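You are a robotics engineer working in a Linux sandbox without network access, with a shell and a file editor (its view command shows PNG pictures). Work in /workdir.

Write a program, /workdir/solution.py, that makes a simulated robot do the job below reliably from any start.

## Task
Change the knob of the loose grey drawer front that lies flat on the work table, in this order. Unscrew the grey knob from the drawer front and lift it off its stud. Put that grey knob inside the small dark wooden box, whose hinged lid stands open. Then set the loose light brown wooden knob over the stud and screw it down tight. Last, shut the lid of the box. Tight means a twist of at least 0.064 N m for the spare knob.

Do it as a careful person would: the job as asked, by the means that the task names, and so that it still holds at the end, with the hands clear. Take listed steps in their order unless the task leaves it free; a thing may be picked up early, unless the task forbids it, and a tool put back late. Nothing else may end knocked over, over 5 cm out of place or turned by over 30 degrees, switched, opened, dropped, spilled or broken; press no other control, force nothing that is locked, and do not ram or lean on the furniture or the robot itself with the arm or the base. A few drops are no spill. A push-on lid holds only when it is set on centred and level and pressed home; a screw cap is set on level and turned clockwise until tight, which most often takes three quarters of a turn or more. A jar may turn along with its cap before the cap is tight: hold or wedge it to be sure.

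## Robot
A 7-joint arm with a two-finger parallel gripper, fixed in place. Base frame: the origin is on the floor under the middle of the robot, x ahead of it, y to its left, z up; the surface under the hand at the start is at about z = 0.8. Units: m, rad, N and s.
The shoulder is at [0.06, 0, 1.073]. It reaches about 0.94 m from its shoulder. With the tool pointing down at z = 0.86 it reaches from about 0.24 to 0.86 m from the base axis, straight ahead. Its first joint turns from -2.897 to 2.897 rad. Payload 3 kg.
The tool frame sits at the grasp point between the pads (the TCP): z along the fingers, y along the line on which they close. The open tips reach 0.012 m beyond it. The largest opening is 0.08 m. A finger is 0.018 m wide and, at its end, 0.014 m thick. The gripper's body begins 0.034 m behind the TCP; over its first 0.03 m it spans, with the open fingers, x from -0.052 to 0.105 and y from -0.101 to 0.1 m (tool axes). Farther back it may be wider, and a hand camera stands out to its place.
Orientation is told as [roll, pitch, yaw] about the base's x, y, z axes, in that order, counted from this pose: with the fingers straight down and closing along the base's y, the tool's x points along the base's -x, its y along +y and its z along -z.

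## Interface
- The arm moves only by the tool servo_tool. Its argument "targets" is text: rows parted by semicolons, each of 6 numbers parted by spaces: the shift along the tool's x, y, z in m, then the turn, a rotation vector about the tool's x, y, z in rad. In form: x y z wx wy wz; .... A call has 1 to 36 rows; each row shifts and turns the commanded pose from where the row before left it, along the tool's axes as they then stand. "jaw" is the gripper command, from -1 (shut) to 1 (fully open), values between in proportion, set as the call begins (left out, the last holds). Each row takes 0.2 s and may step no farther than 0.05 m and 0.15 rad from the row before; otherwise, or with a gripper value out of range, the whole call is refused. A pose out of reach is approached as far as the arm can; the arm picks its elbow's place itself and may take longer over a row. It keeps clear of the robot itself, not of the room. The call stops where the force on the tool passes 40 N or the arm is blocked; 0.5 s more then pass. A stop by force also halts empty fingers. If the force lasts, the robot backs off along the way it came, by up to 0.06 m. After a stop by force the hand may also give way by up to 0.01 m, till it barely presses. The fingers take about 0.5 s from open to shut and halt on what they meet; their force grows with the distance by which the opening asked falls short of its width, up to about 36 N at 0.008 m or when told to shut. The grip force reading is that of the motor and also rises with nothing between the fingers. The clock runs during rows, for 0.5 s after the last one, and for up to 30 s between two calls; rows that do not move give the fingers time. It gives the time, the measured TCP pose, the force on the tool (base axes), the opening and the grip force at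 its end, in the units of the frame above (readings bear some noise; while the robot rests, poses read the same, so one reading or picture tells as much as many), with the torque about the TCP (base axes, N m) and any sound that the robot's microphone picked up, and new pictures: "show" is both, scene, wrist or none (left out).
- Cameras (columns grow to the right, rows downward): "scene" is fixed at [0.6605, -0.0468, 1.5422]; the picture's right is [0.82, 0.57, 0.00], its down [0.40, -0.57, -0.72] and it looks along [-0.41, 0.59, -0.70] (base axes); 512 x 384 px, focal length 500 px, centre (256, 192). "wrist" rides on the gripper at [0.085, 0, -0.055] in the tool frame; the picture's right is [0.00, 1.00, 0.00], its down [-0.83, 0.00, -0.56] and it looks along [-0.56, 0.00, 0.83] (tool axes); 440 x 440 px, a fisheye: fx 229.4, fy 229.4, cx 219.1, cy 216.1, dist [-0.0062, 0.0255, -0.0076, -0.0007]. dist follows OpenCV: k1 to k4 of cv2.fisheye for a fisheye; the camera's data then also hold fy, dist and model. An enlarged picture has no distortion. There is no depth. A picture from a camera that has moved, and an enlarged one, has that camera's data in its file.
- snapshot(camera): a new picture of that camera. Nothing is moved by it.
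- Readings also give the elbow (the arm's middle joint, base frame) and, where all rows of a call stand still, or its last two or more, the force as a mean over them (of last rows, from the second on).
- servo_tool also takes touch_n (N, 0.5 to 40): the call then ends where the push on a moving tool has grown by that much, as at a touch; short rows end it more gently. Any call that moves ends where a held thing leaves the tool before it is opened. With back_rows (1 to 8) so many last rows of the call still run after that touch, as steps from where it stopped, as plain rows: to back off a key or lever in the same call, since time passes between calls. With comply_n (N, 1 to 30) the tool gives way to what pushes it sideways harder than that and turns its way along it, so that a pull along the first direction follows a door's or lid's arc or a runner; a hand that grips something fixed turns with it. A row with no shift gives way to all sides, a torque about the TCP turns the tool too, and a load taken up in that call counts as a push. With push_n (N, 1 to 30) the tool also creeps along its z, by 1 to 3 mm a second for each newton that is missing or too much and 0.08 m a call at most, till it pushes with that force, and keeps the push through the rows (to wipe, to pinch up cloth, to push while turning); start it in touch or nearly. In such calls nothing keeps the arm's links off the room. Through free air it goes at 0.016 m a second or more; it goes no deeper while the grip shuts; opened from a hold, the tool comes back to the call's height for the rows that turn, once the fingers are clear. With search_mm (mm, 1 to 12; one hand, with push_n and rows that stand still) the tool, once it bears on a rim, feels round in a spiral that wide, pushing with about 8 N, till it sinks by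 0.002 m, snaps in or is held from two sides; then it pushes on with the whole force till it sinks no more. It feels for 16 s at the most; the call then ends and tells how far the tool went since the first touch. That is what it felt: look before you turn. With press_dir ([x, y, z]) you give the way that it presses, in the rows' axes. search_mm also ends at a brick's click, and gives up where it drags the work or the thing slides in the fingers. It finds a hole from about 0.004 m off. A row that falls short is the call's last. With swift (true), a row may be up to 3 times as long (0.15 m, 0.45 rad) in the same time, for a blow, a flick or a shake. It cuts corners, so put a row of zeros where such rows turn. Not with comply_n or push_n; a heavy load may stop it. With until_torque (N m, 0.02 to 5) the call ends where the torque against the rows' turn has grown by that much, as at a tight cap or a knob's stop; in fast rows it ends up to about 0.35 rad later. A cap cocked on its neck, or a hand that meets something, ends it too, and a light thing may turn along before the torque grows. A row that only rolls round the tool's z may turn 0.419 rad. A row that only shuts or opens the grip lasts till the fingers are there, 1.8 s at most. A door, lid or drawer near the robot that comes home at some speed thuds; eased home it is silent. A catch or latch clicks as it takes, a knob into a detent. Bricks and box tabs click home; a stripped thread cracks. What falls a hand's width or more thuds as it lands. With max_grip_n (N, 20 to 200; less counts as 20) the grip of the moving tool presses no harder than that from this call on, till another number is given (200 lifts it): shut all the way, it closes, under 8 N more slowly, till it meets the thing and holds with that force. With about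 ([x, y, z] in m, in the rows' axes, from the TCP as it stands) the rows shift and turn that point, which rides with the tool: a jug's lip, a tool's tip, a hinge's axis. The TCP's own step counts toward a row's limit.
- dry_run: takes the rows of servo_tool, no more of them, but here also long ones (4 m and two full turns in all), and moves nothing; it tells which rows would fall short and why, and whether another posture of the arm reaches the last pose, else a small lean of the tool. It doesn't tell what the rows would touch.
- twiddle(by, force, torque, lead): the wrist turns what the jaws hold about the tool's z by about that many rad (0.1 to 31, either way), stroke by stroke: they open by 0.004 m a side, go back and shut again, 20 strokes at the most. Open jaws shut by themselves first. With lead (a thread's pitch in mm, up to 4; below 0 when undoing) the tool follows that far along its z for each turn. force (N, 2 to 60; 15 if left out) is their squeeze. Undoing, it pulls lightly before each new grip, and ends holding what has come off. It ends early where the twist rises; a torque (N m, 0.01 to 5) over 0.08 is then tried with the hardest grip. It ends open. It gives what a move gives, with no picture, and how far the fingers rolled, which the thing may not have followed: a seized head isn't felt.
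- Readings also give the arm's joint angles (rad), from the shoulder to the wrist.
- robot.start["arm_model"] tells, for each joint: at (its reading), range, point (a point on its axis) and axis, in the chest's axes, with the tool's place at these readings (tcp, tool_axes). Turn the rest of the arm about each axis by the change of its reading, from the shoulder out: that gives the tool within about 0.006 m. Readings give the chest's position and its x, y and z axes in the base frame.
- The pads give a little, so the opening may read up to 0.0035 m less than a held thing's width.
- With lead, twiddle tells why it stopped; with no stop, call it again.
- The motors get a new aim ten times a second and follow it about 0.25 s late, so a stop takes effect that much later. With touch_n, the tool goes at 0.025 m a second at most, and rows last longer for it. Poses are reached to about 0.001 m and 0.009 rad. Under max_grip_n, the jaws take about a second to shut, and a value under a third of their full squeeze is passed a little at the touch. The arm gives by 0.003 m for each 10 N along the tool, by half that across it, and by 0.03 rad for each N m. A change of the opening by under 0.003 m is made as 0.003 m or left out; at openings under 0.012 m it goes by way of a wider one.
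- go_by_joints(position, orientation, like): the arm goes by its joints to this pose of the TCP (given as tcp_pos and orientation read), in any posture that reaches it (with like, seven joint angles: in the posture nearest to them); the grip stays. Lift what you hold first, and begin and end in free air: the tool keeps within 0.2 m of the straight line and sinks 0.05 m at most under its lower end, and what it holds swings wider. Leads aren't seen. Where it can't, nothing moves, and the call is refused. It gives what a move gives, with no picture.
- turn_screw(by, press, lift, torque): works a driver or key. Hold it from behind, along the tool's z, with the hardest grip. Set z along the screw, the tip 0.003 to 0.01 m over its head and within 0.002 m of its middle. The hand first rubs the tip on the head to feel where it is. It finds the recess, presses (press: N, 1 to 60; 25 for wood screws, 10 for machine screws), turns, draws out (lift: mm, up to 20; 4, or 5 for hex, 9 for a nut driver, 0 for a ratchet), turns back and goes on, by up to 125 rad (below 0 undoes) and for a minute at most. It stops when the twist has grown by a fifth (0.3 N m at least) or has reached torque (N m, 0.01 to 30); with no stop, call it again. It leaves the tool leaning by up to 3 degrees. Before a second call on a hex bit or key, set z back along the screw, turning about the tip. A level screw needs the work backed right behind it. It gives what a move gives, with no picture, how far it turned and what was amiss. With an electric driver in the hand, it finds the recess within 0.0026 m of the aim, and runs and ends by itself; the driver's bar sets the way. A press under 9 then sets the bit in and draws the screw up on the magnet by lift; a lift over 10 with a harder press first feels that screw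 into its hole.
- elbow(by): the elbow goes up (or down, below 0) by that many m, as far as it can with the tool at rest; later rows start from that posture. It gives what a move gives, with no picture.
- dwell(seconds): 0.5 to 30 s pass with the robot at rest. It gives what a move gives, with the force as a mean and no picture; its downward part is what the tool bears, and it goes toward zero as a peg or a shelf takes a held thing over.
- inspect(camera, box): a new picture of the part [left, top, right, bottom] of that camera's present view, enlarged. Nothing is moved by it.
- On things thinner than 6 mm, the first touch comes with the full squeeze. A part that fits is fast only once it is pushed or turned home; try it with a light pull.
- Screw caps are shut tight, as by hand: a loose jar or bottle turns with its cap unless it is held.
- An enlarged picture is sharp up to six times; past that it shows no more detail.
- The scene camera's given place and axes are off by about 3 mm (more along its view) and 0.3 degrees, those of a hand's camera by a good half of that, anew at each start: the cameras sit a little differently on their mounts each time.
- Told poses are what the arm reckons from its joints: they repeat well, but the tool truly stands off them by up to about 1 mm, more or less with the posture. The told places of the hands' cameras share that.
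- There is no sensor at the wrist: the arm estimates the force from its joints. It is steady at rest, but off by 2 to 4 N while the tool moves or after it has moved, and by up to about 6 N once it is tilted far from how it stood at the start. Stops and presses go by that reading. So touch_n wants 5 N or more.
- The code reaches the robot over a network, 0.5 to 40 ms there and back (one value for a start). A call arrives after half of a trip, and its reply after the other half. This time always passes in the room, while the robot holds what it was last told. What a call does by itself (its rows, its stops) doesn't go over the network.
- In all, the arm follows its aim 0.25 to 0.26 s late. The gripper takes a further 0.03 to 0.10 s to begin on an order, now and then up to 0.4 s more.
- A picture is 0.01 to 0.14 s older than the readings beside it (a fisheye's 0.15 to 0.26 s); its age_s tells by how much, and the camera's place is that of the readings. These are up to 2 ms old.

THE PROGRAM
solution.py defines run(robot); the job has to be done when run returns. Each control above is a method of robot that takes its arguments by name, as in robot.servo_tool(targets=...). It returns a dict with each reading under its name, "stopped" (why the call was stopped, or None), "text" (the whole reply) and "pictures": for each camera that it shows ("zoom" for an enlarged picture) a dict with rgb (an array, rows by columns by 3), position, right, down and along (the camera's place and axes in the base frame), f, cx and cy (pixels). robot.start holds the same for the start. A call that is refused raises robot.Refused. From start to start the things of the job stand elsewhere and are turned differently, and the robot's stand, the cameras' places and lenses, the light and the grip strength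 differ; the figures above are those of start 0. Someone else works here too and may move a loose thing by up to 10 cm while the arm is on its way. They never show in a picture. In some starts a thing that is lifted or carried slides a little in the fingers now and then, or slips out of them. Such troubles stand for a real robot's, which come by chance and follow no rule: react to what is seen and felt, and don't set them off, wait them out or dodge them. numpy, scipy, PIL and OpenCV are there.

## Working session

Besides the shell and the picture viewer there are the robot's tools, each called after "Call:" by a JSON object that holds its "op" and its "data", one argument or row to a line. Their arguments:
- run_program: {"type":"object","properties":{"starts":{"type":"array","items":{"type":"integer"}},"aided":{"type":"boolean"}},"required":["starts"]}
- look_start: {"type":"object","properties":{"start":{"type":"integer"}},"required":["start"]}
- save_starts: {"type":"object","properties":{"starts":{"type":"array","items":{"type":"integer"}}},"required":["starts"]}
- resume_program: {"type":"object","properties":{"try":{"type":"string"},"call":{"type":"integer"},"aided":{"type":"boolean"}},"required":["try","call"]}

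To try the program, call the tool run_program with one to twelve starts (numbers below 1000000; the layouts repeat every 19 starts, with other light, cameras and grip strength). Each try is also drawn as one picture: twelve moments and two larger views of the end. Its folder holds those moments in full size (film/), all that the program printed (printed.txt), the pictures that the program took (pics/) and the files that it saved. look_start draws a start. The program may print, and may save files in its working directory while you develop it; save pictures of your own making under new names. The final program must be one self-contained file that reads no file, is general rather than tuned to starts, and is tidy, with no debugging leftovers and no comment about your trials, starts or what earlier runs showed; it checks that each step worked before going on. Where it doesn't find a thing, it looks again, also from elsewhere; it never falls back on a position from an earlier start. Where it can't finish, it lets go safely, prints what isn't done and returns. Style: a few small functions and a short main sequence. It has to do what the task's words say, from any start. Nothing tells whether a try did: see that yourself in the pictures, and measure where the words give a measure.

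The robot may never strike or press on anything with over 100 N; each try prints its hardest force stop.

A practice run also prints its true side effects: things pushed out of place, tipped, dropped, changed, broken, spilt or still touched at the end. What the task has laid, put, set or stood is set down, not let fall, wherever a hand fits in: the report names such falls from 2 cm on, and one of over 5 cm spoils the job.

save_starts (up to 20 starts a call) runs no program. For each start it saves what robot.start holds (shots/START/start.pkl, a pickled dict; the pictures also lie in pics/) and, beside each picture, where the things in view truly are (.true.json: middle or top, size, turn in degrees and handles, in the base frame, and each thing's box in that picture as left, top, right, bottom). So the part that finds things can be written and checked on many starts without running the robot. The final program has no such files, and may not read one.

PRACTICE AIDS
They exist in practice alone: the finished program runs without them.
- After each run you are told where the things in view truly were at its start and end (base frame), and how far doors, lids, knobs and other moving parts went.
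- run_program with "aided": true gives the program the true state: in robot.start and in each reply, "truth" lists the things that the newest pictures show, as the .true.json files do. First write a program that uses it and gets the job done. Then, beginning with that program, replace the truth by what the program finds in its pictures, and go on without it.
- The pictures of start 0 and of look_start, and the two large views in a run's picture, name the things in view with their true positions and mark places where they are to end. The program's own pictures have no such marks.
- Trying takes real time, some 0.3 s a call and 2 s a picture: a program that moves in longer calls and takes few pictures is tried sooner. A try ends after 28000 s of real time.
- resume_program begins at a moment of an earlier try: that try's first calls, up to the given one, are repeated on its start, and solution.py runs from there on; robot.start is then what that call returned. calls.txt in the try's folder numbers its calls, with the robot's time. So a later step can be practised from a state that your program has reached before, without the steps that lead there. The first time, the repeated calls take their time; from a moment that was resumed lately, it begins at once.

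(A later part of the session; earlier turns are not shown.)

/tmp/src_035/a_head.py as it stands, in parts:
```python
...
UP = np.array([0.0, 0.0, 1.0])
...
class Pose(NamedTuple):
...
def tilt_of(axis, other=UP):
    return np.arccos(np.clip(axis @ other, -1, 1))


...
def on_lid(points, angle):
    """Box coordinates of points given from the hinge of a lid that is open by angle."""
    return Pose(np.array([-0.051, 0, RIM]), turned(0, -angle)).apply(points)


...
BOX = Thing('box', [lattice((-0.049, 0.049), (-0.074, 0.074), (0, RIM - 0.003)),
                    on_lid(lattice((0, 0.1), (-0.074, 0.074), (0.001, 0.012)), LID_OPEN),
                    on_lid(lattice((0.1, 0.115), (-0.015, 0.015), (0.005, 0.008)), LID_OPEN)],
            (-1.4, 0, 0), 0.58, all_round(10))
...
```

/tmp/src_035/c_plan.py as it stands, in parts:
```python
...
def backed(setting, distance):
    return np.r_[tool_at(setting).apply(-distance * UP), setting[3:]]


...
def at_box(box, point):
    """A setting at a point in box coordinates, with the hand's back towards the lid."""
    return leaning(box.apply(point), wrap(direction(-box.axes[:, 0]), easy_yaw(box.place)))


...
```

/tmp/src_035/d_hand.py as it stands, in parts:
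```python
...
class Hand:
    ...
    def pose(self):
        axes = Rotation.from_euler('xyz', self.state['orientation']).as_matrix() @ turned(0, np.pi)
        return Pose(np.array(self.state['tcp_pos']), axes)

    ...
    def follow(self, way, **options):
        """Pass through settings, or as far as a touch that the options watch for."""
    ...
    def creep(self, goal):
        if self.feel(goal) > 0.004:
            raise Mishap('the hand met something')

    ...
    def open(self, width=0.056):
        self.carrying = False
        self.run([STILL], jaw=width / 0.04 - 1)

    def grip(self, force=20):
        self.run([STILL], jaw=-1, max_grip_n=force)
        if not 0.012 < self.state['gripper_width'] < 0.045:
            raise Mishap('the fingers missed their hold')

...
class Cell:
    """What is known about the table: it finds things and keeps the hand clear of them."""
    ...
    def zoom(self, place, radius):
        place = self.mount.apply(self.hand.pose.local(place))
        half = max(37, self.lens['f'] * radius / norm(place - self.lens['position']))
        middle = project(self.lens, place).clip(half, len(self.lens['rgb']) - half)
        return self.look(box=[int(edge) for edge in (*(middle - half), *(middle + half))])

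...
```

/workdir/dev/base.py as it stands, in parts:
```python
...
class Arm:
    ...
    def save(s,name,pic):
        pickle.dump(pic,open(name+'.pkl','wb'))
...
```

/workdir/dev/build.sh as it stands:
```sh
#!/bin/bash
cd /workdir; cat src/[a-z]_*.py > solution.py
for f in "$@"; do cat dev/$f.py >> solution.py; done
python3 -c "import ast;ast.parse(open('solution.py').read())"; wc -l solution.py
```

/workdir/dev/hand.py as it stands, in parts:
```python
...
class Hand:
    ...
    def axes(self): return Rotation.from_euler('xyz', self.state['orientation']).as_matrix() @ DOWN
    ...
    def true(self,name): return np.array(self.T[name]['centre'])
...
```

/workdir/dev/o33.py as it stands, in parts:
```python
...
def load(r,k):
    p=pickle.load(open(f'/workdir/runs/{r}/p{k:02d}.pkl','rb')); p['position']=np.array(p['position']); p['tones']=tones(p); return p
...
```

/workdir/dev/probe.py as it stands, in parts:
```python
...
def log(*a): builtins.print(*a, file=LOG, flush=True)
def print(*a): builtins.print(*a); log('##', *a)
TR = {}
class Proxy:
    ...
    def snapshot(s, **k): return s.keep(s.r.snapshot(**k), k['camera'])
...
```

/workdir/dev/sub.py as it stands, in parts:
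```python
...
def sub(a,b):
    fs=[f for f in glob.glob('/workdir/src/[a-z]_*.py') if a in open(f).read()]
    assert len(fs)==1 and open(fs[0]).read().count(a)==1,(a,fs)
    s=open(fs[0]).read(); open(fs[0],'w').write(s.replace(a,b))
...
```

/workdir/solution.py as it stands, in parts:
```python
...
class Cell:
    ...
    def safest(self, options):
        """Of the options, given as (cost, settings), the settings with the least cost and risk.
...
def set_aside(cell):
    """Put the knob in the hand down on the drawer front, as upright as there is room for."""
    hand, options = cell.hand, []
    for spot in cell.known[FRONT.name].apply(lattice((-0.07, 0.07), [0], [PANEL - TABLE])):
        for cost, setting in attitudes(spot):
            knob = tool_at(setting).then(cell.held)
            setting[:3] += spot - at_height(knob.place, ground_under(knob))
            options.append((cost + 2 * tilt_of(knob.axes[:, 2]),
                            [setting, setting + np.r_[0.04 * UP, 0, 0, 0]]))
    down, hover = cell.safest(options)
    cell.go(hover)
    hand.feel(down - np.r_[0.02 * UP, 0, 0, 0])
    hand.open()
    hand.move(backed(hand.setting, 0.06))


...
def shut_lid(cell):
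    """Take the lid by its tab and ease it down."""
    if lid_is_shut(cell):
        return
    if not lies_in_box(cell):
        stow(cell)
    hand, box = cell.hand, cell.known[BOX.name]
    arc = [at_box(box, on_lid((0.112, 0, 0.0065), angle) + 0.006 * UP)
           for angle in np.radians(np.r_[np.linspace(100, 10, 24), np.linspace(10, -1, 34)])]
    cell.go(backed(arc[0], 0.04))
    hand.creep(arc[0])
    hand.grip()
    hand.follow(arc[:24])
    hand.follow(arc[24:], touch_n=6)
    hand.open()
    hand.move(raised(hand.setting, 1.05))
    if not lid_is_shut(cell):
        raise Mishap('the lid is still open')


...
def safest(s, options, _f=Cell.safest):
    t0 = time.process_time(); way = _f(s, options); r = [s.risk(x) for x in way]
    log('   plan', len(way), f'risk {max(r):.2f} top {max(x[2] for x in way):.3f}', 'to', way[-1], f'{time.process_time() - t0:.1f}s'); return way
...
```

```bash
cd /workdir; cat > dev/lidtest.py <<'EOF'


def run(robot):
    global CELL
    p = pickle.load(open('/workdir/runs/038_start400/p43.pkl', 'rb'))
    start = dict(robot.start); start['pictures'] = {'wrist': robot.snapshot(camera='wrist')['pictures']['wrist']}
    px = Proxy(robot); px.start = start
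    cell = CELL = Cell(px); cell.known = {k: Pose(*v) for k, v in p['known'].items()}; cell.bias = p['bias']
    hand, box = cell.hand, cell.known[BOX.name]
    arc = [at_box(box, on_lid((0.112, 0, 0.0065), angle) + 0.006 * UP)
           for angle in np.radians(np.r_[np.linspace(100, 10, 24), np.linspace(10, -1, 34)])]
    try:
        for a, b in (0, 1), (1, 8), (8, 14), (14, 17), (17, 19), (19, 20), (20, 21), (21, 22), (22, 23), (23, 24):
            hand.follow(arc[a:b]); cell.zoom(hand.pose.place, 0.04)
            t = TR.get('keepsake box lid'); log('   angle', 100 - 90 / 23 * (b - 1), t and t.get('now'), t and t['centre'])
    except Exception: log(traceback.format_exc())
EOF
dev/build.sh probe lidtest
```

```text
1226 solution.py
```

Call:
{"op": "resume_program", "data": {
  "try": "038_start400",
  "call": 516,
  "aided": true
}}

```text
start 400: the program ran to its end; ended at 933 s after 12 calls; force stops 0; side effects: none; picture: runs/039_start400/film.png
truly, at the start (base frame, m): spare drawer front middle [0.251, 0.654, 0.82], turned 135.0 degrees; wooden knob middle [0.251, 0.654, 0.845], turned 135.0 degrees; keepsake box middle [0.539, 0.495, 0.837], turned 125.0 degrees; keepsake box lid middle [0.485, 0.457, 0.925], turned to 100.0 degrees (shut 0.0, open 100.0); wood chip middle [0.518, 0.303, 0.802], turned 62.0 degrees; wood chip middle [0.611, 0.435, 0.802], turned 150.0 degrees
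truly, at the end (base frame, m): spare drawer front middle [0.242, 0.654, 0.82], turned 138.0 degrees; wooden knob middle [0.549, 0.507, 0.825], turned -113.0 degrees; keepsake box middle [0.539, 0.498, 0.837], turned 125.0 degrees; keepsake box lid middle [0.539, 0.498, 0.882], turned to -0.0 degrees (shut 0.0, open 100.0); wood chip middle [0.611, 0.435, 0.802], turned 150.0 degrees; paint brush middle [0.661, 0.633, 0.808], turned 133.0 degrees; sanding block middle [0.693, 0.424, 0.815], turned 140.0 degrees; wood chip middle [0.518, 0.303, 0.802], turned 62.0 degrees; linen spray bottle trigger middle [0.495, 0.777, 0.98], turned to -0.0 degrees (shut 0.0, open 20.0); linen spray bottle middle [0.516, 0.799, 0.912], turned 45.0 degrees; pine offcut middle [0.661, 0.237, 0.809], turned 135.0 degrees; surface cleaner bottle trigger middle [0.589, 0.844, 1.025], turned to -0.0 degrees (shut 0.0, open 20.0); palm sander middle [0.847, 0.345, 0.865], turned -45.0 degrees; surface cleaner bottle middle [0.615, 0.87, 0.935], turned 45.0 degrees; spare knob middle [0.242, 0.654, 0.845], turned 92.0 degrees; wood chip middle [0.785, 0.241, 0.802], turned 88.0 degrees
truly, parts that move: keepsake box lid turns from 0 (shut) to 100 (open) degrees: 100 at the start, -0 to 100 on the way, -0 at the end; linen spray bottle trigger turns from 0 (shut) to 20 (open) degrees: -0 at the start, -0 to -0 on the way, -0 at the end; desk fan vanes turns from 0 (shut) to 180 (open) degrees: 0 at the start, 0 to 0 on the way, 0 at the end; surface cleaner bottle trigger turns from 0 (shut) to 20 (open) degrees: -0 at the start, -0 to -0 on the way, -0 at the end; desk fan speed dial turns from 0 (shut) to 120 (open) degrees: 0 at the start, 0 to 0 on the way, 0 at the end
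```

```bash
cd /workdir; cut -c1-220 runs/039_start400/log.txt; ls runs/039_start400/pics; python3 - <<'EOF'
from PIL import Image
import glob
fs=sorted(glob.glob('/workdir/runs/039_start400/pics/*zoom.png'))
W=Image.new('RGB',(400*4,400*((len(fs)+3)//4)))
for i,f in enumerate(fs): W.paste(Image.open(f).resize((400,400)),(400*(i%4),400*(i//4)))
W.save('/tmp/a.png')
EOF
```

```text
  1 t925 n2  [0.4735, 0.4519, 0.9898] [0.005, -0.001, -2.527] F [-1.5, 0.4, 0.2]  T 0.18 w 0.0298 q7 -2.878  
  2 pic p01 zoom
   angle 100.0 99.5 [0.483, 0.458, 0.925]
  3 t927 n8  [0.5166, 0.4825, 0.9894] [-0.002, 0.002, -2.527] F [-1.5, 1.0, -2.0]  T -0.01 w 0.03 q7 -2.889  
   MOVED keepsake box lid [0.483, 0.458, 0.925] None -> [0.504, 0.474, 0.926] None None 72.6
  4 pic p02 zoom
   angle 72.6086956521739 72.6 [0.504, 0.474, 0.926]
  5 t929 n7  [0.5514, 0.5064, 0.9725] [-0.002, 0.002, -2.529] F [0.5, 0.2, 3.6]  T 0.13 w 0.03 q7 -2.892  
   MOVED keepsake box lid [0.504, 0.474, 0.926] None -> [0.522, 0.486, 0.919] None None 49.3
  6 pic p03 zoom
   angle 49.130434782608695 49.3 [0.522, 0.486, 0.919]
  7 t931 n4  [0.5651, 0.5164, 0.9546] [-0.001, 0.0, -2.529] F [3.6, 0.5, 4.3]  T -0.11 w 0.03 q7 -2.894  
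   MOVED keepsake box lid [0.522, 0.486, 0.919] None -> [0.528, 0.49, 0.909] None None 31.9
  8 pic p04 zoom
   angle 37.391304347826086 31.9 [0.528, 0.49, 0.909]
  9 t932 n3  [0.5716, 0.5206, 0.9411] [0.0, -0.004, -2.528] F [1.8, 1.9, 4.3]  T -0.02 w 0.0298 q7 -2.896  
   MOVED keepsake box lid [0.528, 0.49, 0.909] None -> [0.531, 0.492, 0.903] None None 21.9
 10 pic p05 zoom
   angle 29.565217391304344 21.9 [0.531, 0.492, 0.903]
 11 t933 n2  [0.5746, 0.5241, 0.9342] [0.002, 0.0, -2.527] F [-0.1, 0.9, 0.7]  T -0.07 w 0.0096 q7 -2.892 ['heard: thud'] stopped in row 2: the held thing left the tool; the commanded pose is now the measured one
Traceback (most recent call last):
  File "solution.py", line 1224, in run
    hand.follow(arc[a:b]); cell.zoom(hand.pose.place, 0.04)
    ~~~~~~~~~~~^^^^^^^^^^
  File "solution.py", line 525, in follow
    if self.run([*map(row, poses, poses[1:]), STILL], **options):
       ~~~~~~~~^^^^^^^^^^^^^^^^^^^^^^^^^^^^^^^^^^^^^^^^^^^^^^^^^
  File "solution.py", line 518, in run
    raise Mishap(stopped)
<run_path>.Mishap: stopped in row 2: the held thing left the tool; the commanded pose is now the measured one

568_wrist.json
568_wrist.png
570_zoom.json
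570_zoom.png
572_zoom.json
572_zoom.png
574_zoom.json
574_zoom.png
576_zoom.json
576_zoom.png
578_zoom.json
578_zoom.png
```

View /tmp/a.png

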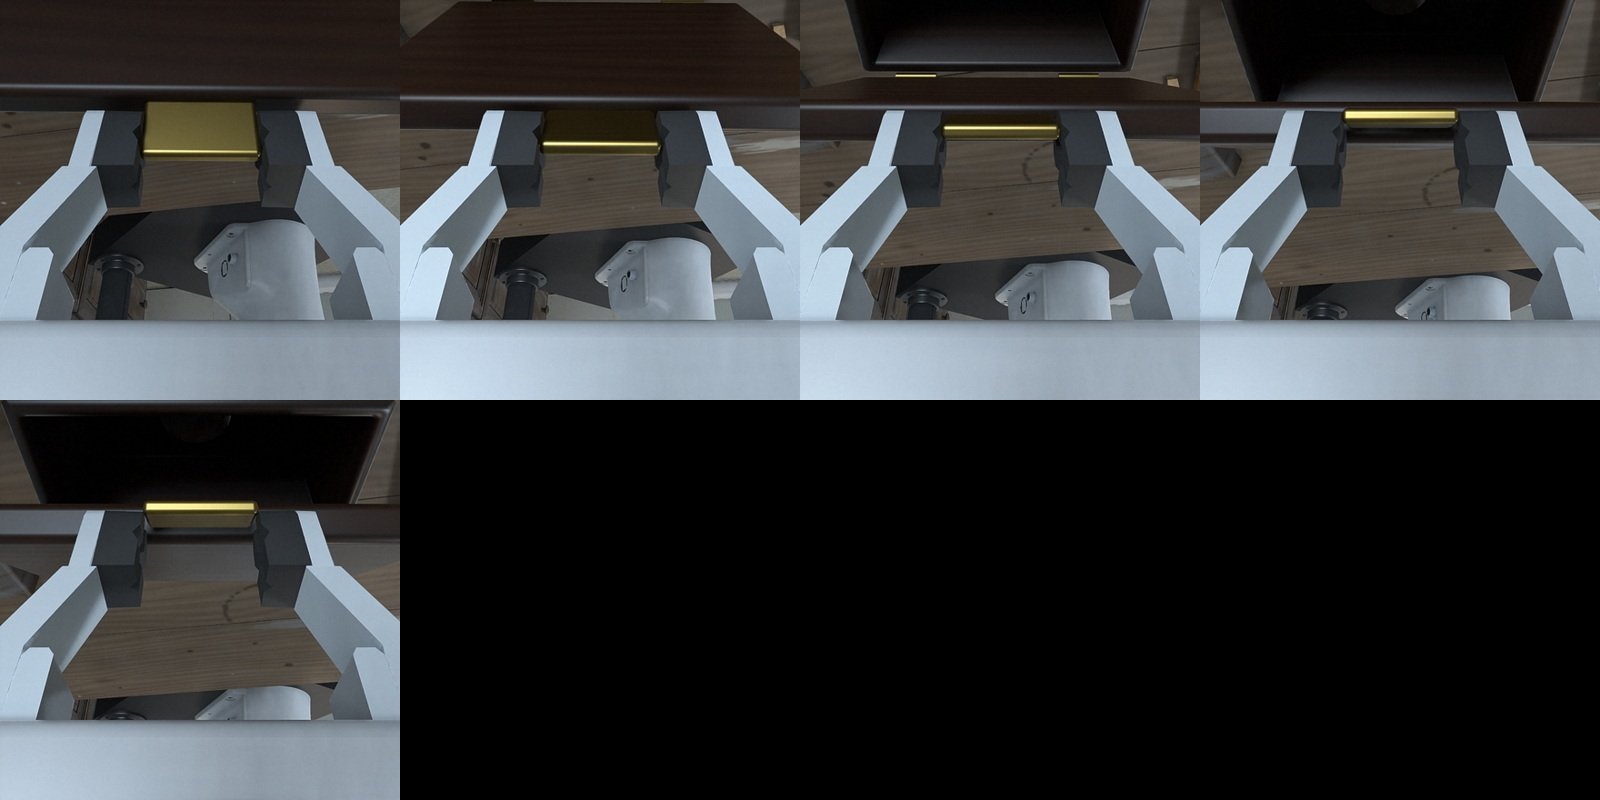

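```bash
cd /workdir; sed -n 100,150p src/a_head.py; python3 - <<'EOF'
import json,glob
f=sorted(glob.glob('/workdir/shots/0/**/*.true.json',recursive=True))
print(f[:3])
d=json.load(open(f[0]))
for t in (d if isinstance(d,list) else d.get('things',d)):
    if 'keepsake' in str(t): print(t)
EOF
python3 - <<'EOF'
import re
s=open('/workdir/dev/lidtest.py').read()
s=s.replace("on_lid((0.112, 0, 0.0065), angle) + 0.006 * UP","on_lid((0.1125, 0, 0.0065), angle) + (0.0025, 0, 0.006)")
s=s.replace("    try:\n","    hand.open(); hand.creep(arc[0]); hand.grip()\n    try:\n")
s=s.replace("(14, 17), (17, 19), (19, 20), (20, 21), (21, 22), (22, 23), (23, 24)","(14, 17), (17, 19), (19, 21), (21, 24), (24, 50)")
open('/workdir/dev/lidtest.py','w').write(s)
EOF
dev/build.sh probe lidtest
```

```text
# The things. A shape is a list of convex parts. A knob's origin is the middle of its head,
# and the box's x points from its hinge to its front.

class Thing(NamedTuple):
    name: str
    shape: list
    colour: tuple   # weights of lightness, warmth and tint that set it off from its ground
    least: float    # the agreement from which it counts as seen
    stances: list   # the ways it may rest


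def on_lid(points, angle):
    """Box coordinates of points given from the hinge of a lid that is open by angle."""
    return Pose(np.array([-0.051, 0, RIM]), turned(0, -angle)).apply(points)


def all_round(step, stop=360, height=0.0, tip=0.0):
    return [Pose(height * UP, turned(yaw, tip)) for yaw in np.radians(np.arange(0, stop, step))]


KNOB = [part - STEM * UP for part in (
    lathe((11.5, 0), (8.1, 9.5)), lathe((8.1, 9.5), (9, 14.5)),
    lathe((9, 14.5), (17.5, 21.2), (18.2, 26.4), (18, 28.9), (15.2, 32.2), (13.7, 33.3), (5, 35)))]
RESTING = [Pose(STEM * UP), Pose(0.009 * UP, turned(0, np.pi)),
           *all_round(20, height=0.018, tip=1.2), *all_round(20, height=0.018, tip=1.55),
           *all_round(45, height=0.013, tip=2.7)]
FRONT = Thing('drawer front', [lattice((-0.142, 0.142), (-0.075, 0.075), (0, 0.018))],
              (0, -5, 0), 0.63, all_round(6, 180))
BOX = Thing('box', [lattice((-0.049, 0.049), (-0.074, 0.074), (0, RIM - 0.003)),
                    on_lid(lattice((0, 0.1), (-0.074, 0.074), (0.001, 0.012)), LID_OPEN),
                    on_lid(lattice((0.1, 0.115), (-0.015, 0.015), (0.005, 0.008)), LID_OPEN)],
            (-1.4, 0, 0), 0.58, all_round(10))
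OLD = Thing('grey knob', KNOB, (0, -4, 0), 0.36, RESTING)
OLD_ON_FRONT = OLD._replace(colour=(0, 0, 0), least=0.2)
OLD_IN_BOX = OLD._replace(colour=(2, 0, 0), least=0.44)
SPARE = Thing('wooden knob', KNOB, (0, 2.9, 0), 0.66, RESTING)
HELD = SPARE._replace(shape=[part + STEM * UP for part in KNOB], least=0.52)
TAB = Thing('tab', [lattice((-0.0075, 0.0075), (-0.015, 0.015), (0, 0.003))], (0.8, 2, 0), 0.45, [])
STUD = Thing('stud', [lathe((2, 0))], (5, -6, 0), 0.42, [Pose(np.zeros(3))])
SHADED_STUD = STUD._replace(least=0.33)


['/workdir/shots/0/pics/000_scene.true.json', '/workdir/shots/0/pics/000_wrist.true.json']
{'name': 'keepsake box', 'centre': [0.518, 0.392, 0.837], 'size': [0.15, 0.1, 0.075], 'yaw': 55.0, 'tilt': 0, 'foot_top_z': [0.8, 0.875], 'box': [283, 264, 399, 365]}
{'name': 'keepsake box lid', 'centre': [0.464, 0.43, 0.925], 'handles': [[0.456, 0.435, 0.983]], 'moves': 'turns', 'axis': [-0.58, -0.82, 0.0], 'pivot': [0.476, 0.421, 0.875], 'now': 100.0, 'shut_open': [0.0, 100.0], 'box': [279, 210, 370, 286]}
1227 solution.py
```

Call:
{"op": "resume_program", "data": {
  "try": "038_start400",
  "call": 516,
  "aided": true
}}

```text
start 400: the program ran to its end; ended at 944 s after 20 calls; force stops 0; side effects: keepsake box lid is still touched; picture: runs/040_start400/film.png
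truly, at the start (base frame, m): spare drawer front middle [0.251, 0.654, 0.82], turned 135.0 degrees; wooden knob middle [0.251, 0.654, 0.845], turned 135.0 degrees; keepsake box middle [0.539, 0.495, 0.837], turned 125.0 degrees; keepsake box lid middle [0.485, 0.457, 0.925], turned to 100.0 degrees (shut 0.0, open 100.0); wood chip middle [0.518, 0.303, 0.802], turned 62.0 degrees; wood chip middle [0.611, 0.435, 0.802], turned 150.0 degrees
truly, at the end (base frame, m): spare drawer front middle [0.242, 0.654, 0.82], turned 138.0 degrees; keepsake box middle [0.539, 0.498, 0.837], turned 125.0 degrees; keepsake box lid middle [0.539, 0.498, 0.882], turned to 0.7 degrees (shut 0.0, open 100.0); wood chip middle [0.611, 0.435, 0.802], turned 150.0 degrees; paint brush middle [0.661, 0.633, 0.808], turned 133.0 degrees; sanding block middle [0.693, 0.424, 0.815], turned 140.0 degrees; wood chip middle [0.518, 0.303, 0.802], turned 62.0 degrees; linen spray bottle trigger middle [0.495, 0.777, 0.98], turned to -0.0 degrees (shut 0.0, open 20.0); linen spray bottle middle [0.516, 0.799, 0.912], turned 45.0 degrees; pine offcut middle [0.661, 0.237, 0.809], turned 135.0 degrees; palm sander middle [0.847, 0.345, 0.865], turned -45.0 degrees; surface cleaner bottle trigger middle [0.589, 0.844, 1.025], turned to -0.0 degrees (shut 0.0, open 20.0); surface cleaner bottle middle [0.615, 0.87, 0.935], turned 45.0 degrees; wood chip middle [0.785, 0.241, 0.802], turned 88.0 degrees; spare knob middle [0.242, 0.654, 0.845], turned 92.0 degrees; cleaning sponge middle [0.29, 0.841, 0.816]
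truly, parts that move: keepsake box lid turns from 0 (shut) to 100 (open) degrees: 100 at the start, 0.7 to 100 on the way, 0.7 at the end; linen spray bottle trigger turns from 0 (shut) to 20 (open) degrees: -0 at the start, -0 to -0 on the way, -0 at the end; surface cleaner bottle trigger turns from 0 (shut) to 20 (open) degrees: -0 at the start, -0 to -0 on the way, -0 at the end
```

```bash
cd /workdir; grep -v "MOVED\|pic" runs/040_start400/log.txt | cut -c1-220 ; python3 - <<'EOF'
from PIL import Image
import glob
fs=sorted(glob.glob('/workdir/runs/040_start400/pics/*zoom.png'))
W=Image.new('RGB',(400*4,400*((len(fs)+3)//4)))
for i,f in enumerate(fs): W.paste(Image.open(f).resize((400,400)),(400*(i%4),400*(i//4)))
W.save('/tmp/a.png')
EOF
```

```text
  1 t925 n1 {'jaw': 0.3999999999999999} [0.4735, 0.4519, 0.9898] [0.005, -0.001, -2.527] F [-1.33, 0.27, 0.17] M T 0.07 w 0.0557 q7 -2.878  
  2 t926 n3 {'touch_n': 7} [0.4748, 0.4538, 0.9901] [0.005, -0.001, -2.527] F [-1.1, 1.4, -0.3]  T 0.01 w 0.0557 q7 -2.878  
  3 t928 n1 {'jaw': -1, 'max_grip_n': 20} [0.475, 0.4533, 0.9904] [0.0, 0.002, -2.527] F [-0.75, 1.59, -0.17] M T 0.07 w 0.0298 q7 -2.882  
  4 t929 n2  [0.4759, 0.4536, 0.9905] [0.0, 0.0, -2.529] F [-1.6, 1.8, 0.2]  T 0.01 w 0.0298 q7 -2.882  
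   angle 100.0 99.5 [0.483, 0.458, 0.925]
  6 t931 n8  [0.519, 0.4838, 0.9903] [0.0, 0.0, -2.527] F [-1.4, -0.6, -0.6]  T -0.05 w 0.03 q7 -2.889  
   angle 72.6086956521739 73.1 [0.504, 0.473, 0.927]
  8 t933 n7  [0.5535, 0.5078, 0.9702] [-0.002, 0.0, -2.529] F [-0.7, 0.4, 1.2]  T -0.05 w 0.03 q7 -2.894  
   angle 49.130434782608695 48.9 [0.521, 0.485, 0.918]
 10 t935 n4  [0.5673, 0.5178, 0.9545] [0.002, -0.002, -2.527] F [0.7, 0.5, 1.3]  T 0.1 w 0.03 q7 -2.896  
   angle 37.391304347826086 37.1 [0.527, 0.49, 0.911]
 12 t936 n3  [0.5743, 0.523, 0.9424] [0.002, -0.003, -2.527] F [0.8, 0.5, 2.1]  T 0.12 w 0.03 q7 -2.896  
   angle 29.565217391304344 29.4 [0.531, 0.493, 0.906]
 14 t937 n3  [0.5802, 0.5271, 0.9291] [0.002, -0.005, -2.527] F [-0.7, 0.4, 2.5]  T 0.08 w 0.03 q7 -2.897  
   angle 21.73913043478261 21.4 [0.534, 0.495, 0.9]
 16 t938 n4  [0.586, 0.5313, 0.9065] [-0.002, 0.005, -2.527] F [-1.6, 1.4, -0.7]  T 0.06 w 0.03 q7 -2.896  
   angle 10.0 9.1 [0.538, 0.497, 0.89]
 18 t944 n27  [0.5881, 0.5324, 0.8904] [-0.002, 0.002, -2.529] F [0.0, 1.9, 1.4]  T 0.13 w 0.03 q7 -2.896  
   angle -91.73913043478262 0.7 [0.539, 0.498, 0.882]
```

View /tmp/a.png

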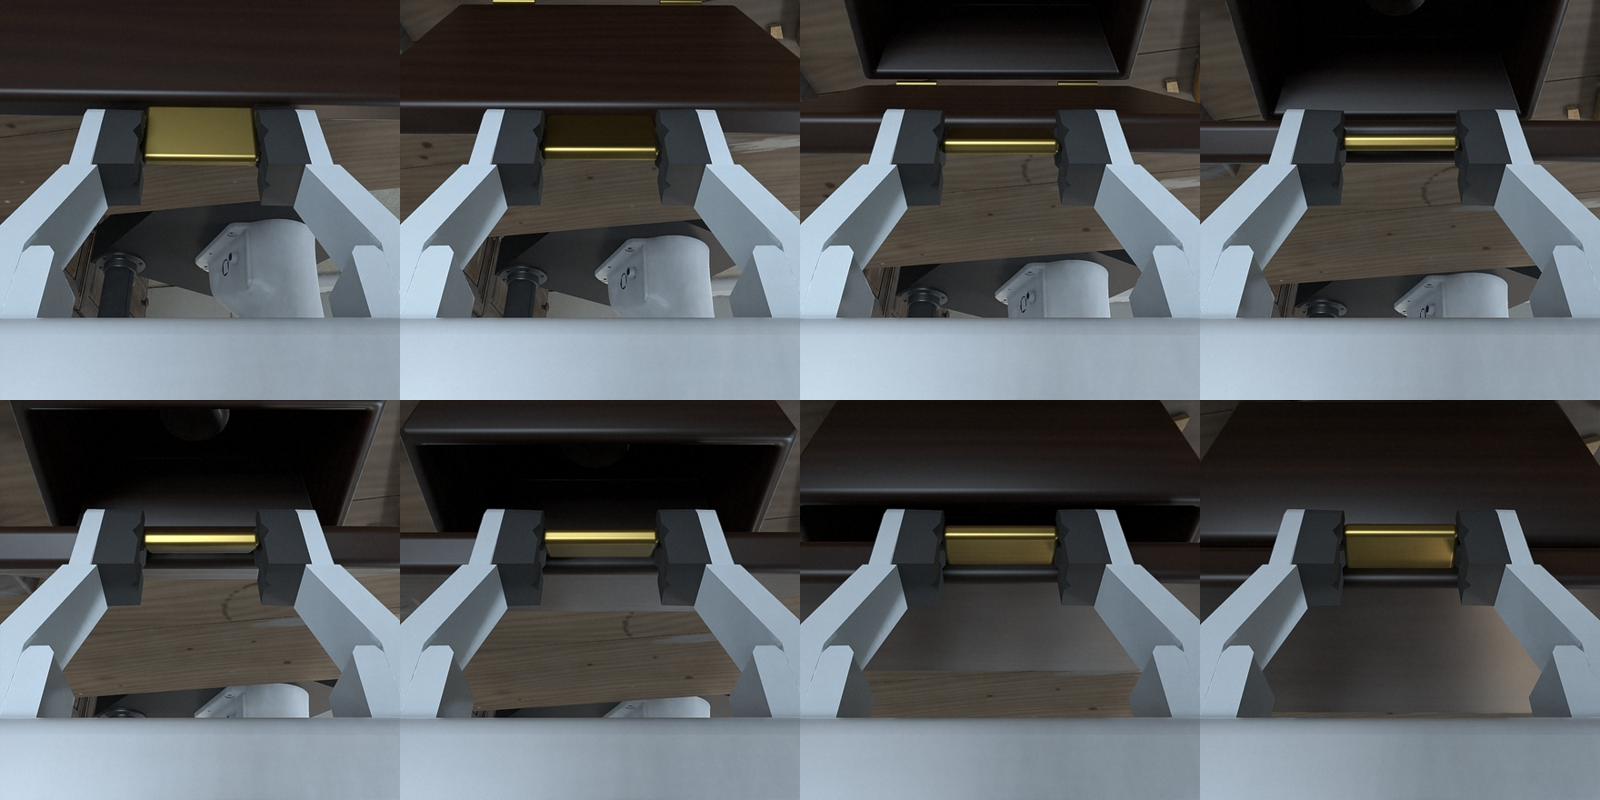

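```bash
cd /workdir; python3 - <<'EOF'
import pickle,glob,numpy as np,re
np.set_printoptions(precision=1,suppress=True)
E=[]
for r in sorted(glob.glob('runs/03[68]_start*')):
    L=open(r+'/log.txt').read()
    if '===== shut_lid' not in L: continue
    L=L[L.index('===== shut_lid'):]
    m=re.search(r'pic p(\d+) zoom\n   see inbox OK',L)
    if not m: continue
    p=pickle.load(open(f'{r}/p{m[1]}.pkl','rb'))
    pl,ax=p['known']['box']; t=p['truth']['keepsake box lid']
    h=np.array(t['handles'][0]); piv=np.array(t['pivot'])
    e=(piv-pl)@ax*1000; eh=(h-pl)@ax*1000
    E.append(np.r_[e,eh]); print(r,e,eh,t['now'])
print(np.mean(E,0),np.std(E,0))
EOF
grep -h "twist\|yaws" runs/038_start4*/log.txt | awk '{printf "%s ", $0} /yaws/{print ""}' | sed 's/  */ /g'
```

```text
runs/036_start304 [-52.2   0.   75. ] [-78.   -0.2 183. ] 100.0
runs/036_start305 [-50.3  -1.   75. ] [-76.2  -1.5 183. ] 100.0
runs/036_start310 [-52.2  -1.4  75. ] [-76.7  -2.2 183. ] 100.0
runs/036_start311 [-50.6   0.4  75. ] [-75.9  -0.1 183. ] 100.0
runs/036_start312 [-52.8   1.1  75. ] [-78.3   1.1 183. ] 100.0
runs/036_start313 [-52.    0.4  75. ] [-78.  -0. 183.] 100.0
runs/036_start314 [-50.9  -2.3  75. ] [-75.6  -1.9 183. ] 100.0
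runs/036_start315 [-51.8  -1.9  75. ] [-76.9  -1.8 183. ] 100.0
runs/036_start316 [-52.3  -3.2  75. ] [-77.8  -1.8 183. ] 100.0
runs/036_start317 [-53.    0.4  75. ] [-78.1   0.5 183. ] 100.0
runs/036_start318 [-51.2  -2.   75. ] [-76.7  -1.5 183. ] 100.0
runs/038_start400 [-49.7  -2.   75. ] [-74.9  -1.4 183. ] 100.0
runs/038_start401 [-53.1  -3.1  75. ] [-78.4  -2.5 183. ] 100.0
runs/038_start402 [-50.8   0.9  75. ] [-76.3   1.4 183. ] 100.0
runs/038_start403 [-50.4  -3.1  75. ] [-76.   -2.7 183. ] 100.0
runs/038_start404 [-50.1   1.5  75. ] [-75.3   1.5 183. ] 100.0
runs/038_start405 [-52.1  -0.6  75. ] [-76.6  -0.7 183. ] 100.0
runs/038_start406 [-52.4   0.3  75. ] [-77.7  -0.1 183. ] 100.0
runs/038_start407 [-52.4  -0.9  75. ] [-77.9  -0.8 183. ] 100.0
runs/038_start408 [-52.6   0.7  75. ] [-78.5   0.1 183. ] 100.0
runs/038_start409 [-49.9  -0.6  75. ] [-74.5   0.1 183. ] 100.0
runs/038_start410 [-53.3  -1.3  75. ] [-78.4  -1.3 183. ] 100.0
runs/038_start411 [-50.   -2.3  75. ] [-75.5  -1.1 183. ] 100.0
[-51.6  -0.9  75.  -76.9  -0.7 183. ] [1.1 1.4 0.  1.2 1.2 0. ]
 twist 0.00 twist 0.02 twist 0.05 twist 0.01 twist 0.02 twist 0.01 twist 0.00 twist 0.02 twist 0.02 twist -0.01 twist -0.03 twist 0.01 twist 0.01 twist 0.02 twist 0.22 twist 0.27 yaws 138.0 92.0 0.845 0.0006 
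 twist 0.00 twist -0.03 twist 0.01 twist 0.01 twist -0.01 twist -0.03 twist 0.01 twist 0.01 twist 0.01 twist 0.01 twist 0.20 twist 0.24 yaws 130.0 171.0 0.845 0.0003 
 twist 0.02 twist 0.00 twist -0.01 twist 0.00 twist 0.41 twist 0.43 yaws 128.0 93.0 0.845 0.0012 
 twist 0.00 twist -0.02 twist -0.02 twist -0.01 twist 0.02 twist 0.04 twist 0.26 twist 0.24 yaws 131.0 115.0 0.845 0.0007 
 twist 0.00 twist 0.00 twist 0.04 twist 0.00 twist 0.00 twist 0.01 twist 0.02 twist -0.01 twist -0.01 twist 0.00 twist -0.01 twist 0.00 twist -0.01 twist 0.01 twist 0.01 twist 0.03 twist 0.01 twist 0.00 twist 0.01 twist 0.01 twist 0.02 twist -0.02 twist -0.03 twist -0.03 twist -0.02 twist 0.01 twist -0.04 twist 0.01 twist 0.02 twist -0.01 twist -0.01 twist 0.05 twist 0.04 twist 0.23 twist 0.33 yaws 127.0 121.0 0.845 0.0006 
 twist 0.00 twist 0.01 twist 0.00 twist 0.00 twist 0.00 twist 0.00 twist 0.00 twist 0.01 twist -0.06 twist 0.02 twist 0.01 twist 0.00 twist 0.01 twist 0.00 twist 0.00 twist 0.00 twist 0.01 twist -0.01 twist 0.00 twist -0.01 twist 0.01 twist 0.00 twist 0.00 twist 0.00 twist 0.01 twist 0.01 twist 0.11 twist -0.01 twist 0.00 twist 0.00 twist 0.01 twist 0.00 twist 0.00 twist 0.01 twist 0.33 twist 0.23 yaws 135.0 32.0 0.845 0.0013 
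 twist -0.02 twist 0.02 twist 0.20 twist 0.21 yaws 87.0 44.0 0.845 0.0009 
 twist -0.01 twist 0.01 twist 0.00 twist 0.01 twist 0.01 twist 0.01 twist 0.02 twist -0.01 twist -0.01 twist -0.01 twist 0.01 twist 0.00 twist -0.01 twist 0.00 twist -0.01 twist -0.01 twist 0.01 twist 0.00 twist 0.18 twist 0.28 yaws 125.0 97.0 0.845 0.0008 
 twist 0.01 twist 0.02 twist 0.10 twist 0.11 twist 0.01 twist -0.01 twist -0.01 twist -0.09 twist 0.00 twist -0.01 twist 0.01 twist -0.01 twist -0.06 twist -0.05 twist 0.01 twist 0.01 twist 0.00 twist 0.00 twist 0.00 twist 0.02 twist 0.01 twist 0.01 twist -0.01 twist 0.02 twist 0.02 twist 0.01 twist 0.01 twist 0.01 twist 0.00 twist 0.02 twist 0.00 twist 0.01 twist 0.07 twist 0.30 twist 0.18 yaws 141.0 129.0 0.845 0.0016 
 twist -0.07 twist 0.03 twist -0.01 twist -0.01 twist 0.23 twist 0.23 yaws 130.0 121.0 0.845 0.001 
 twist 0.01 twist -0.01 twist 0.01 twist 0.01 twist 0.01 twist 0.00 twist 0.29 twist 0.23 yaws 130.0 103.0 0.845 0.0003 
 twist 0.01 twist 0.01 twist 0.01 twist 0.00 twist 0.00 twist 0.00 twist 0.00 twist -0.01 twist 0.00 twist 0.02 twist 0.02 twist 0.02 twist 0.00 twist 0.00 twist 0.00 twist 0.00 twist 0.00 twist 0.00 twist 0.01 twist 0.01 twist -0.08 twist 0.01 twist 0.01 twist -0.04 twist 0.01 twist 0.03 twist 0.26 twist 0.19 yaws 132.0 109.0 0.845 0.0011 
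```

```bash
cd /workdir; python3 - <<'EOF'
import sys; sys.path.insert(0,'/workdir/dev')
from sub import *
sub("on_lid((0.112, 0, 0.0065), angle) + 0.006 * UP)","on_lid((0.112, 0, 0.0065), angle) + (0.0025, 0, 0.006))")
sub('"""Take the lid by its tab and ease it down."""','"""Take the lid by its tab, with the fingers clear of its edge, and ease it down."""')
sub("""            options.append((cost + 2 * tilt_of(knob.axes[:, 2]),
                            [setting, setting + np.r_[0.04 * UP, 0, 0, 0]]))
    down, hover = cell.safest(options)
""","""            options.append((cost + 2 * tilt_of(knob.axes[:, 2]),
                            [setting + np.r_[0.04 * UP, 0, 0, 0], setting, backed(setting, 0.06)]))
    hover, down, _ = cell.safest(options)
""")
EOF
for r in runs/038_start4*; do awk '/yaws/{f=1} f&&/see spare/{print; exit}' $r/log.txt; done; dev/build.sh; awk 'length>100' solution.py; sed -n 1,99p src/a_head.py; cat src/c_plan.py
```

```text
   see spare OK 0.94/0.00 err -1.3 0.2 -1.2 tilt 0/0
   see spare OK 0.94/0.00 err -1.5 1.4 -1.1 tilt 0/0
   see spare OK 0.94/0.00 err -0.7 0.6 0.2 tilt 0/0
   see spare OK 0.90/0.00 err 1.1 -1.1 -1.0 tilt 0/0
   see spare OK 0.92/0.00 err 2.1 -0.4 -0.3 tilt 0/0
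   see spare OK 0.99/0.00 err 0.6 -0.3 -0.5 tilt 0/0
   see spare OK 0.90/0.00 err -2.1 0.4 -0.5 tilt 0/0
   see spare OK 0.98/0.00 err -0.1 -0.1 -0.3 tilt 0/0
   see spare OK 1.00/0.00 err -1.1 -0.3 -0.3 tilt 0/0
   see spare OK 0.97/0.00 err 0.0 -1.6 0.6 tilt 0/0
   see spare OK 0.98/0.00 err -1.5 0.8 -0.5 tilt 0/0
   see spare OK 0.99/0.00 err -0.3 -0.1 0.6 tilt 0/0
1139 solution.py
"""Swap the knob of a loose drawer front, stow the old knob in a box and shut the box."""
from contextlib import suppress
from itertools import chain, product, takewhile
from typing import NamedTuple

import cv2
import numpy as np
from numpy.linalg import norm
from scipy import ndimage
from scipy.spatial.transform import Rotation

UP = np.array([0.0, 0.0, 1.0])
STILL = np.zeros(6)
SHOULDER = np.array([0.06, 0.0, 1.073])
TABLE = 0.8
LEDGE = TABLE + 0.0195      # round the drawer front's raised panel
PANEL = TABLE + 0.0275
STUD_TIP = TABLE + 0.0395
RIM = 0.075                 # height of the box without its lid
LID_OPEN = np.radians(100)
STEM = 0.026                # from a knob's foot to the middle of its head
LEAD = 0.0007 / (2 * np.pi)  # of the thread, per radian
THREAD = 0.011              # the length of it that a knob takes up
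TIGHT = 0.064
PRESS = 0.003               # how far the hand bears down on a knob, to keep the front still
LIFT = 0.012                # how far it raises one, to see whether the front hangs on it
ATTEMPTS = 12               # at each step of the job


class Mishap(Exception):
    """Something went wrong that another attempt may put right."""


# Geometry

class Pose(NamedTuple):
    place: np.ndarray
    axes: np.ndarray = np.eye(3)

    def apply(self, points):
        return self.place + np.asarray(points) @ self.axes.T

    def local(self, points):
        return (points - self.place) @ self.axes

    def then(self, other):
        return Pose(self.apply(other.place), self.axes @ other.axes)

    def inverse(self):
        return Pose(-self.place @ self.axes, self.axes.T)

    def nudged(self, step):
        """Shifted by step[:3] and turned by step[3:], both in base axes."""
        return Pose(self.place + step[:3], rotation(step[3:]) @ self.axes)


def rotation(vector):
    return Rotation.from_rotvec(vector).as_matrix()


def unit(vector):
    return vector / norm(vector)


def heading(angle):
    return np.array([np.cos(angle), np.sin(angle), 0.0])


def direction(vector):
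    return np.arctan2(vector[1], vector[0])


def tilt_of(axis, other=UP):
    return np.arccos(np.clip(axis @ other, -1, 1))


def at_height(place, height):
    return np.r_[place[:2], height]


def wrap(angle, about=0.0):
    return (angle - about + np.pi) % (2 * np.pi) - np.pi + about


def turned(yaw, tip=0.0):
    """Axes whose z is tipped from the vertical towards the heading yaw."""
    return rotation(yaw * UP) @ rotation([0, tip, 0])


def lattice(*ticks):
    return np.stack(np.meshgrid(*ticks, indexing='ij'), -1).reshape(-1, len(ticks))


def lathe(*profile):
    """Points on a turned part, from (radius, height) pairs in mm."""
    return np.array([r * heading(a) + h * UP for r, h in profile
                     for a in np.arange(36) * np.pi / 18]) / 1000


# Keeping clear. A setting of the hand is x, y, z, its yaw and its tip about x and y.

# Blocks as low corner, high corner and rounding. In tool axes: the gripper's body in two parts,
# the camera's bracket, the flange and the fingers. The wrist has axes of its own.
HAND = [((-0.03, -0.102, -0.105), (0.03, 0.102, -0.034), 0),
        ((-0.03, -0.085, -0.15), (0.03, 0.085, -0.105), 0),
        ((-0.052, -0.02, -0.1), (0.105, 0.02, -0.036), 0),
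        ((0, 0, -0.2), (0, 0, -0.15), 0.046),
        ((-0.01, -0.045, -0.034), (0.01, 0.045, 0.012), 0)]
WRIST = (-0.05, -0.08, 0), (0.04, 0, 0), 0.052
CORNERS = np.vstack([lattice(*zip(low, high)) for low, high, _ in HAND[:3]])
BOX_TOP = np.vstack([lattice(np.linspace(-0.05, 0.05, 11), np.linspace(-0.075, 0.075, 16), [RIM]),
                     on_lid(lattice(np.linspace(0, 0.1, 11), np.linspace(-0.075, 0.075, 16),
                                    (0, 0.012)), LID_OPEN), *BOX.shape[2:]])
FRONT_TOP = lattice(np.linspace(-0.14, 0.14, 15), np.linspace(-0.07, 0.07, 8), [PANEL - TABLE])
OBSTACLES = [(BOX, BOX_TOP, 0.03), (FRONT, FRONT_TOP, 0.008), (SPARE, KNOB[2][::3], 0.005)]


def tool_at(setting):
    """The tool's pose: fingers down and camera opposite the yaw's heading, then tipped."""
    return Pose(setting[:3], rotation([*setting[4:], 0]) @ turned(setting[3], np.pi))


def setting_of(tool, near):
    """The setting for a pose of the tool, with the yaw closest to near."""
    tip = np.cross(tool.axes[:, 2], UP) / np.sinc(np.arccos(min(-tool.axes[2, 2], 1)) / np.pi)
    return np.r_[tool.place, wrap(direction(-rotation(-tip) @ tool.axes[:, 0]), near), tip[:2]]


def leaning(place, yaw, lean=0.0):
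    """A setting whose fingers lean towards the yaw's heading."""
    return np.r_[place, yaw, lean * heading(yaw - np.pi / 2)[:2]]


def backed(setting, distance):
    return np.r_[tool_at(setting).apply(-distance * UP), setting[3:]]


def raised(setting, height):
    return backed(setting, max(0, height - setting[2]) / np.cos(norm(setting[4:])))


def lifts(setting, height):
    """Two ways up to a height: back along the fingers, or straight up while righting the hand."""
    return raised(setting, height), raised(leaning(setting[:3], setting[3]), height)


def easy_yaw(place):
    """The yaw that leaves the last joint in the middle of its range."""
    return direction(place - SHOULDER) + 0.85


def attitudes(place):
    """Settings at a place, each with a small cost for how far it winds up the last joint."""
    return [(0.02 * turn ** 2, leaning(place, easy_yaw(place) + turn, lean))
            for turn, lean in lattice(np.linspace(-2.5, 2.5, 51), np.linspace(-0.7, 0.7, 15))]


def at_box(box, point):
    """A setting at a point in box coordinates, with the hand's back towards the lid."""
    return leaning(box.apply(point), wrap(direction(-box.axes[:, 0]), easy_yaw(box.place)))


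def between(*stations, pace=0.035):
    """Settings along straight legs, close enough to each other to be rows."""
    way = []
    for start, goal in zip(stations, stations[1:]):
        count = max(norm((goal - start)[:3]) / pace, norm((goal - start)[3:]) / 0.125)
        way.extend(np.linspace(start, goal, int(count) + 2) if count else [])
    return way or [stations[-1]]


def wrist(tool):
    along = tool.axes[:, 2]
    flange = tool.place - 0.207 * along
    side = unit(np.cross(along, flange - SHOULDER))
    out = np.cross(side, along)
    return Pose(flange - 0.088 * out, np.array([out, side, along]).T)


def distances(points, low, high, rounding):
    beyond = np.maximum(low - points, points - high)
    return norm(beyond.clip(0), axis=1) + beyond.max(1).clip(None, 0) - rounding


def gap(tool, points, count=1):
    """The mean distance between the hand and so many of the points that are nearest to it."""
    points = points[np.abs(points - tool.apply(-0.1 * UP)).max(1) < 0.25]
    gaps = np.min([distances(wrist(tool).local(points), *WRIST),
                   *(distances(tool.local(points), *block) for block in HAND)], axis=0)
    return np.sort(np.r_[gaps, np.ones(count)])[:count].mean()
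```

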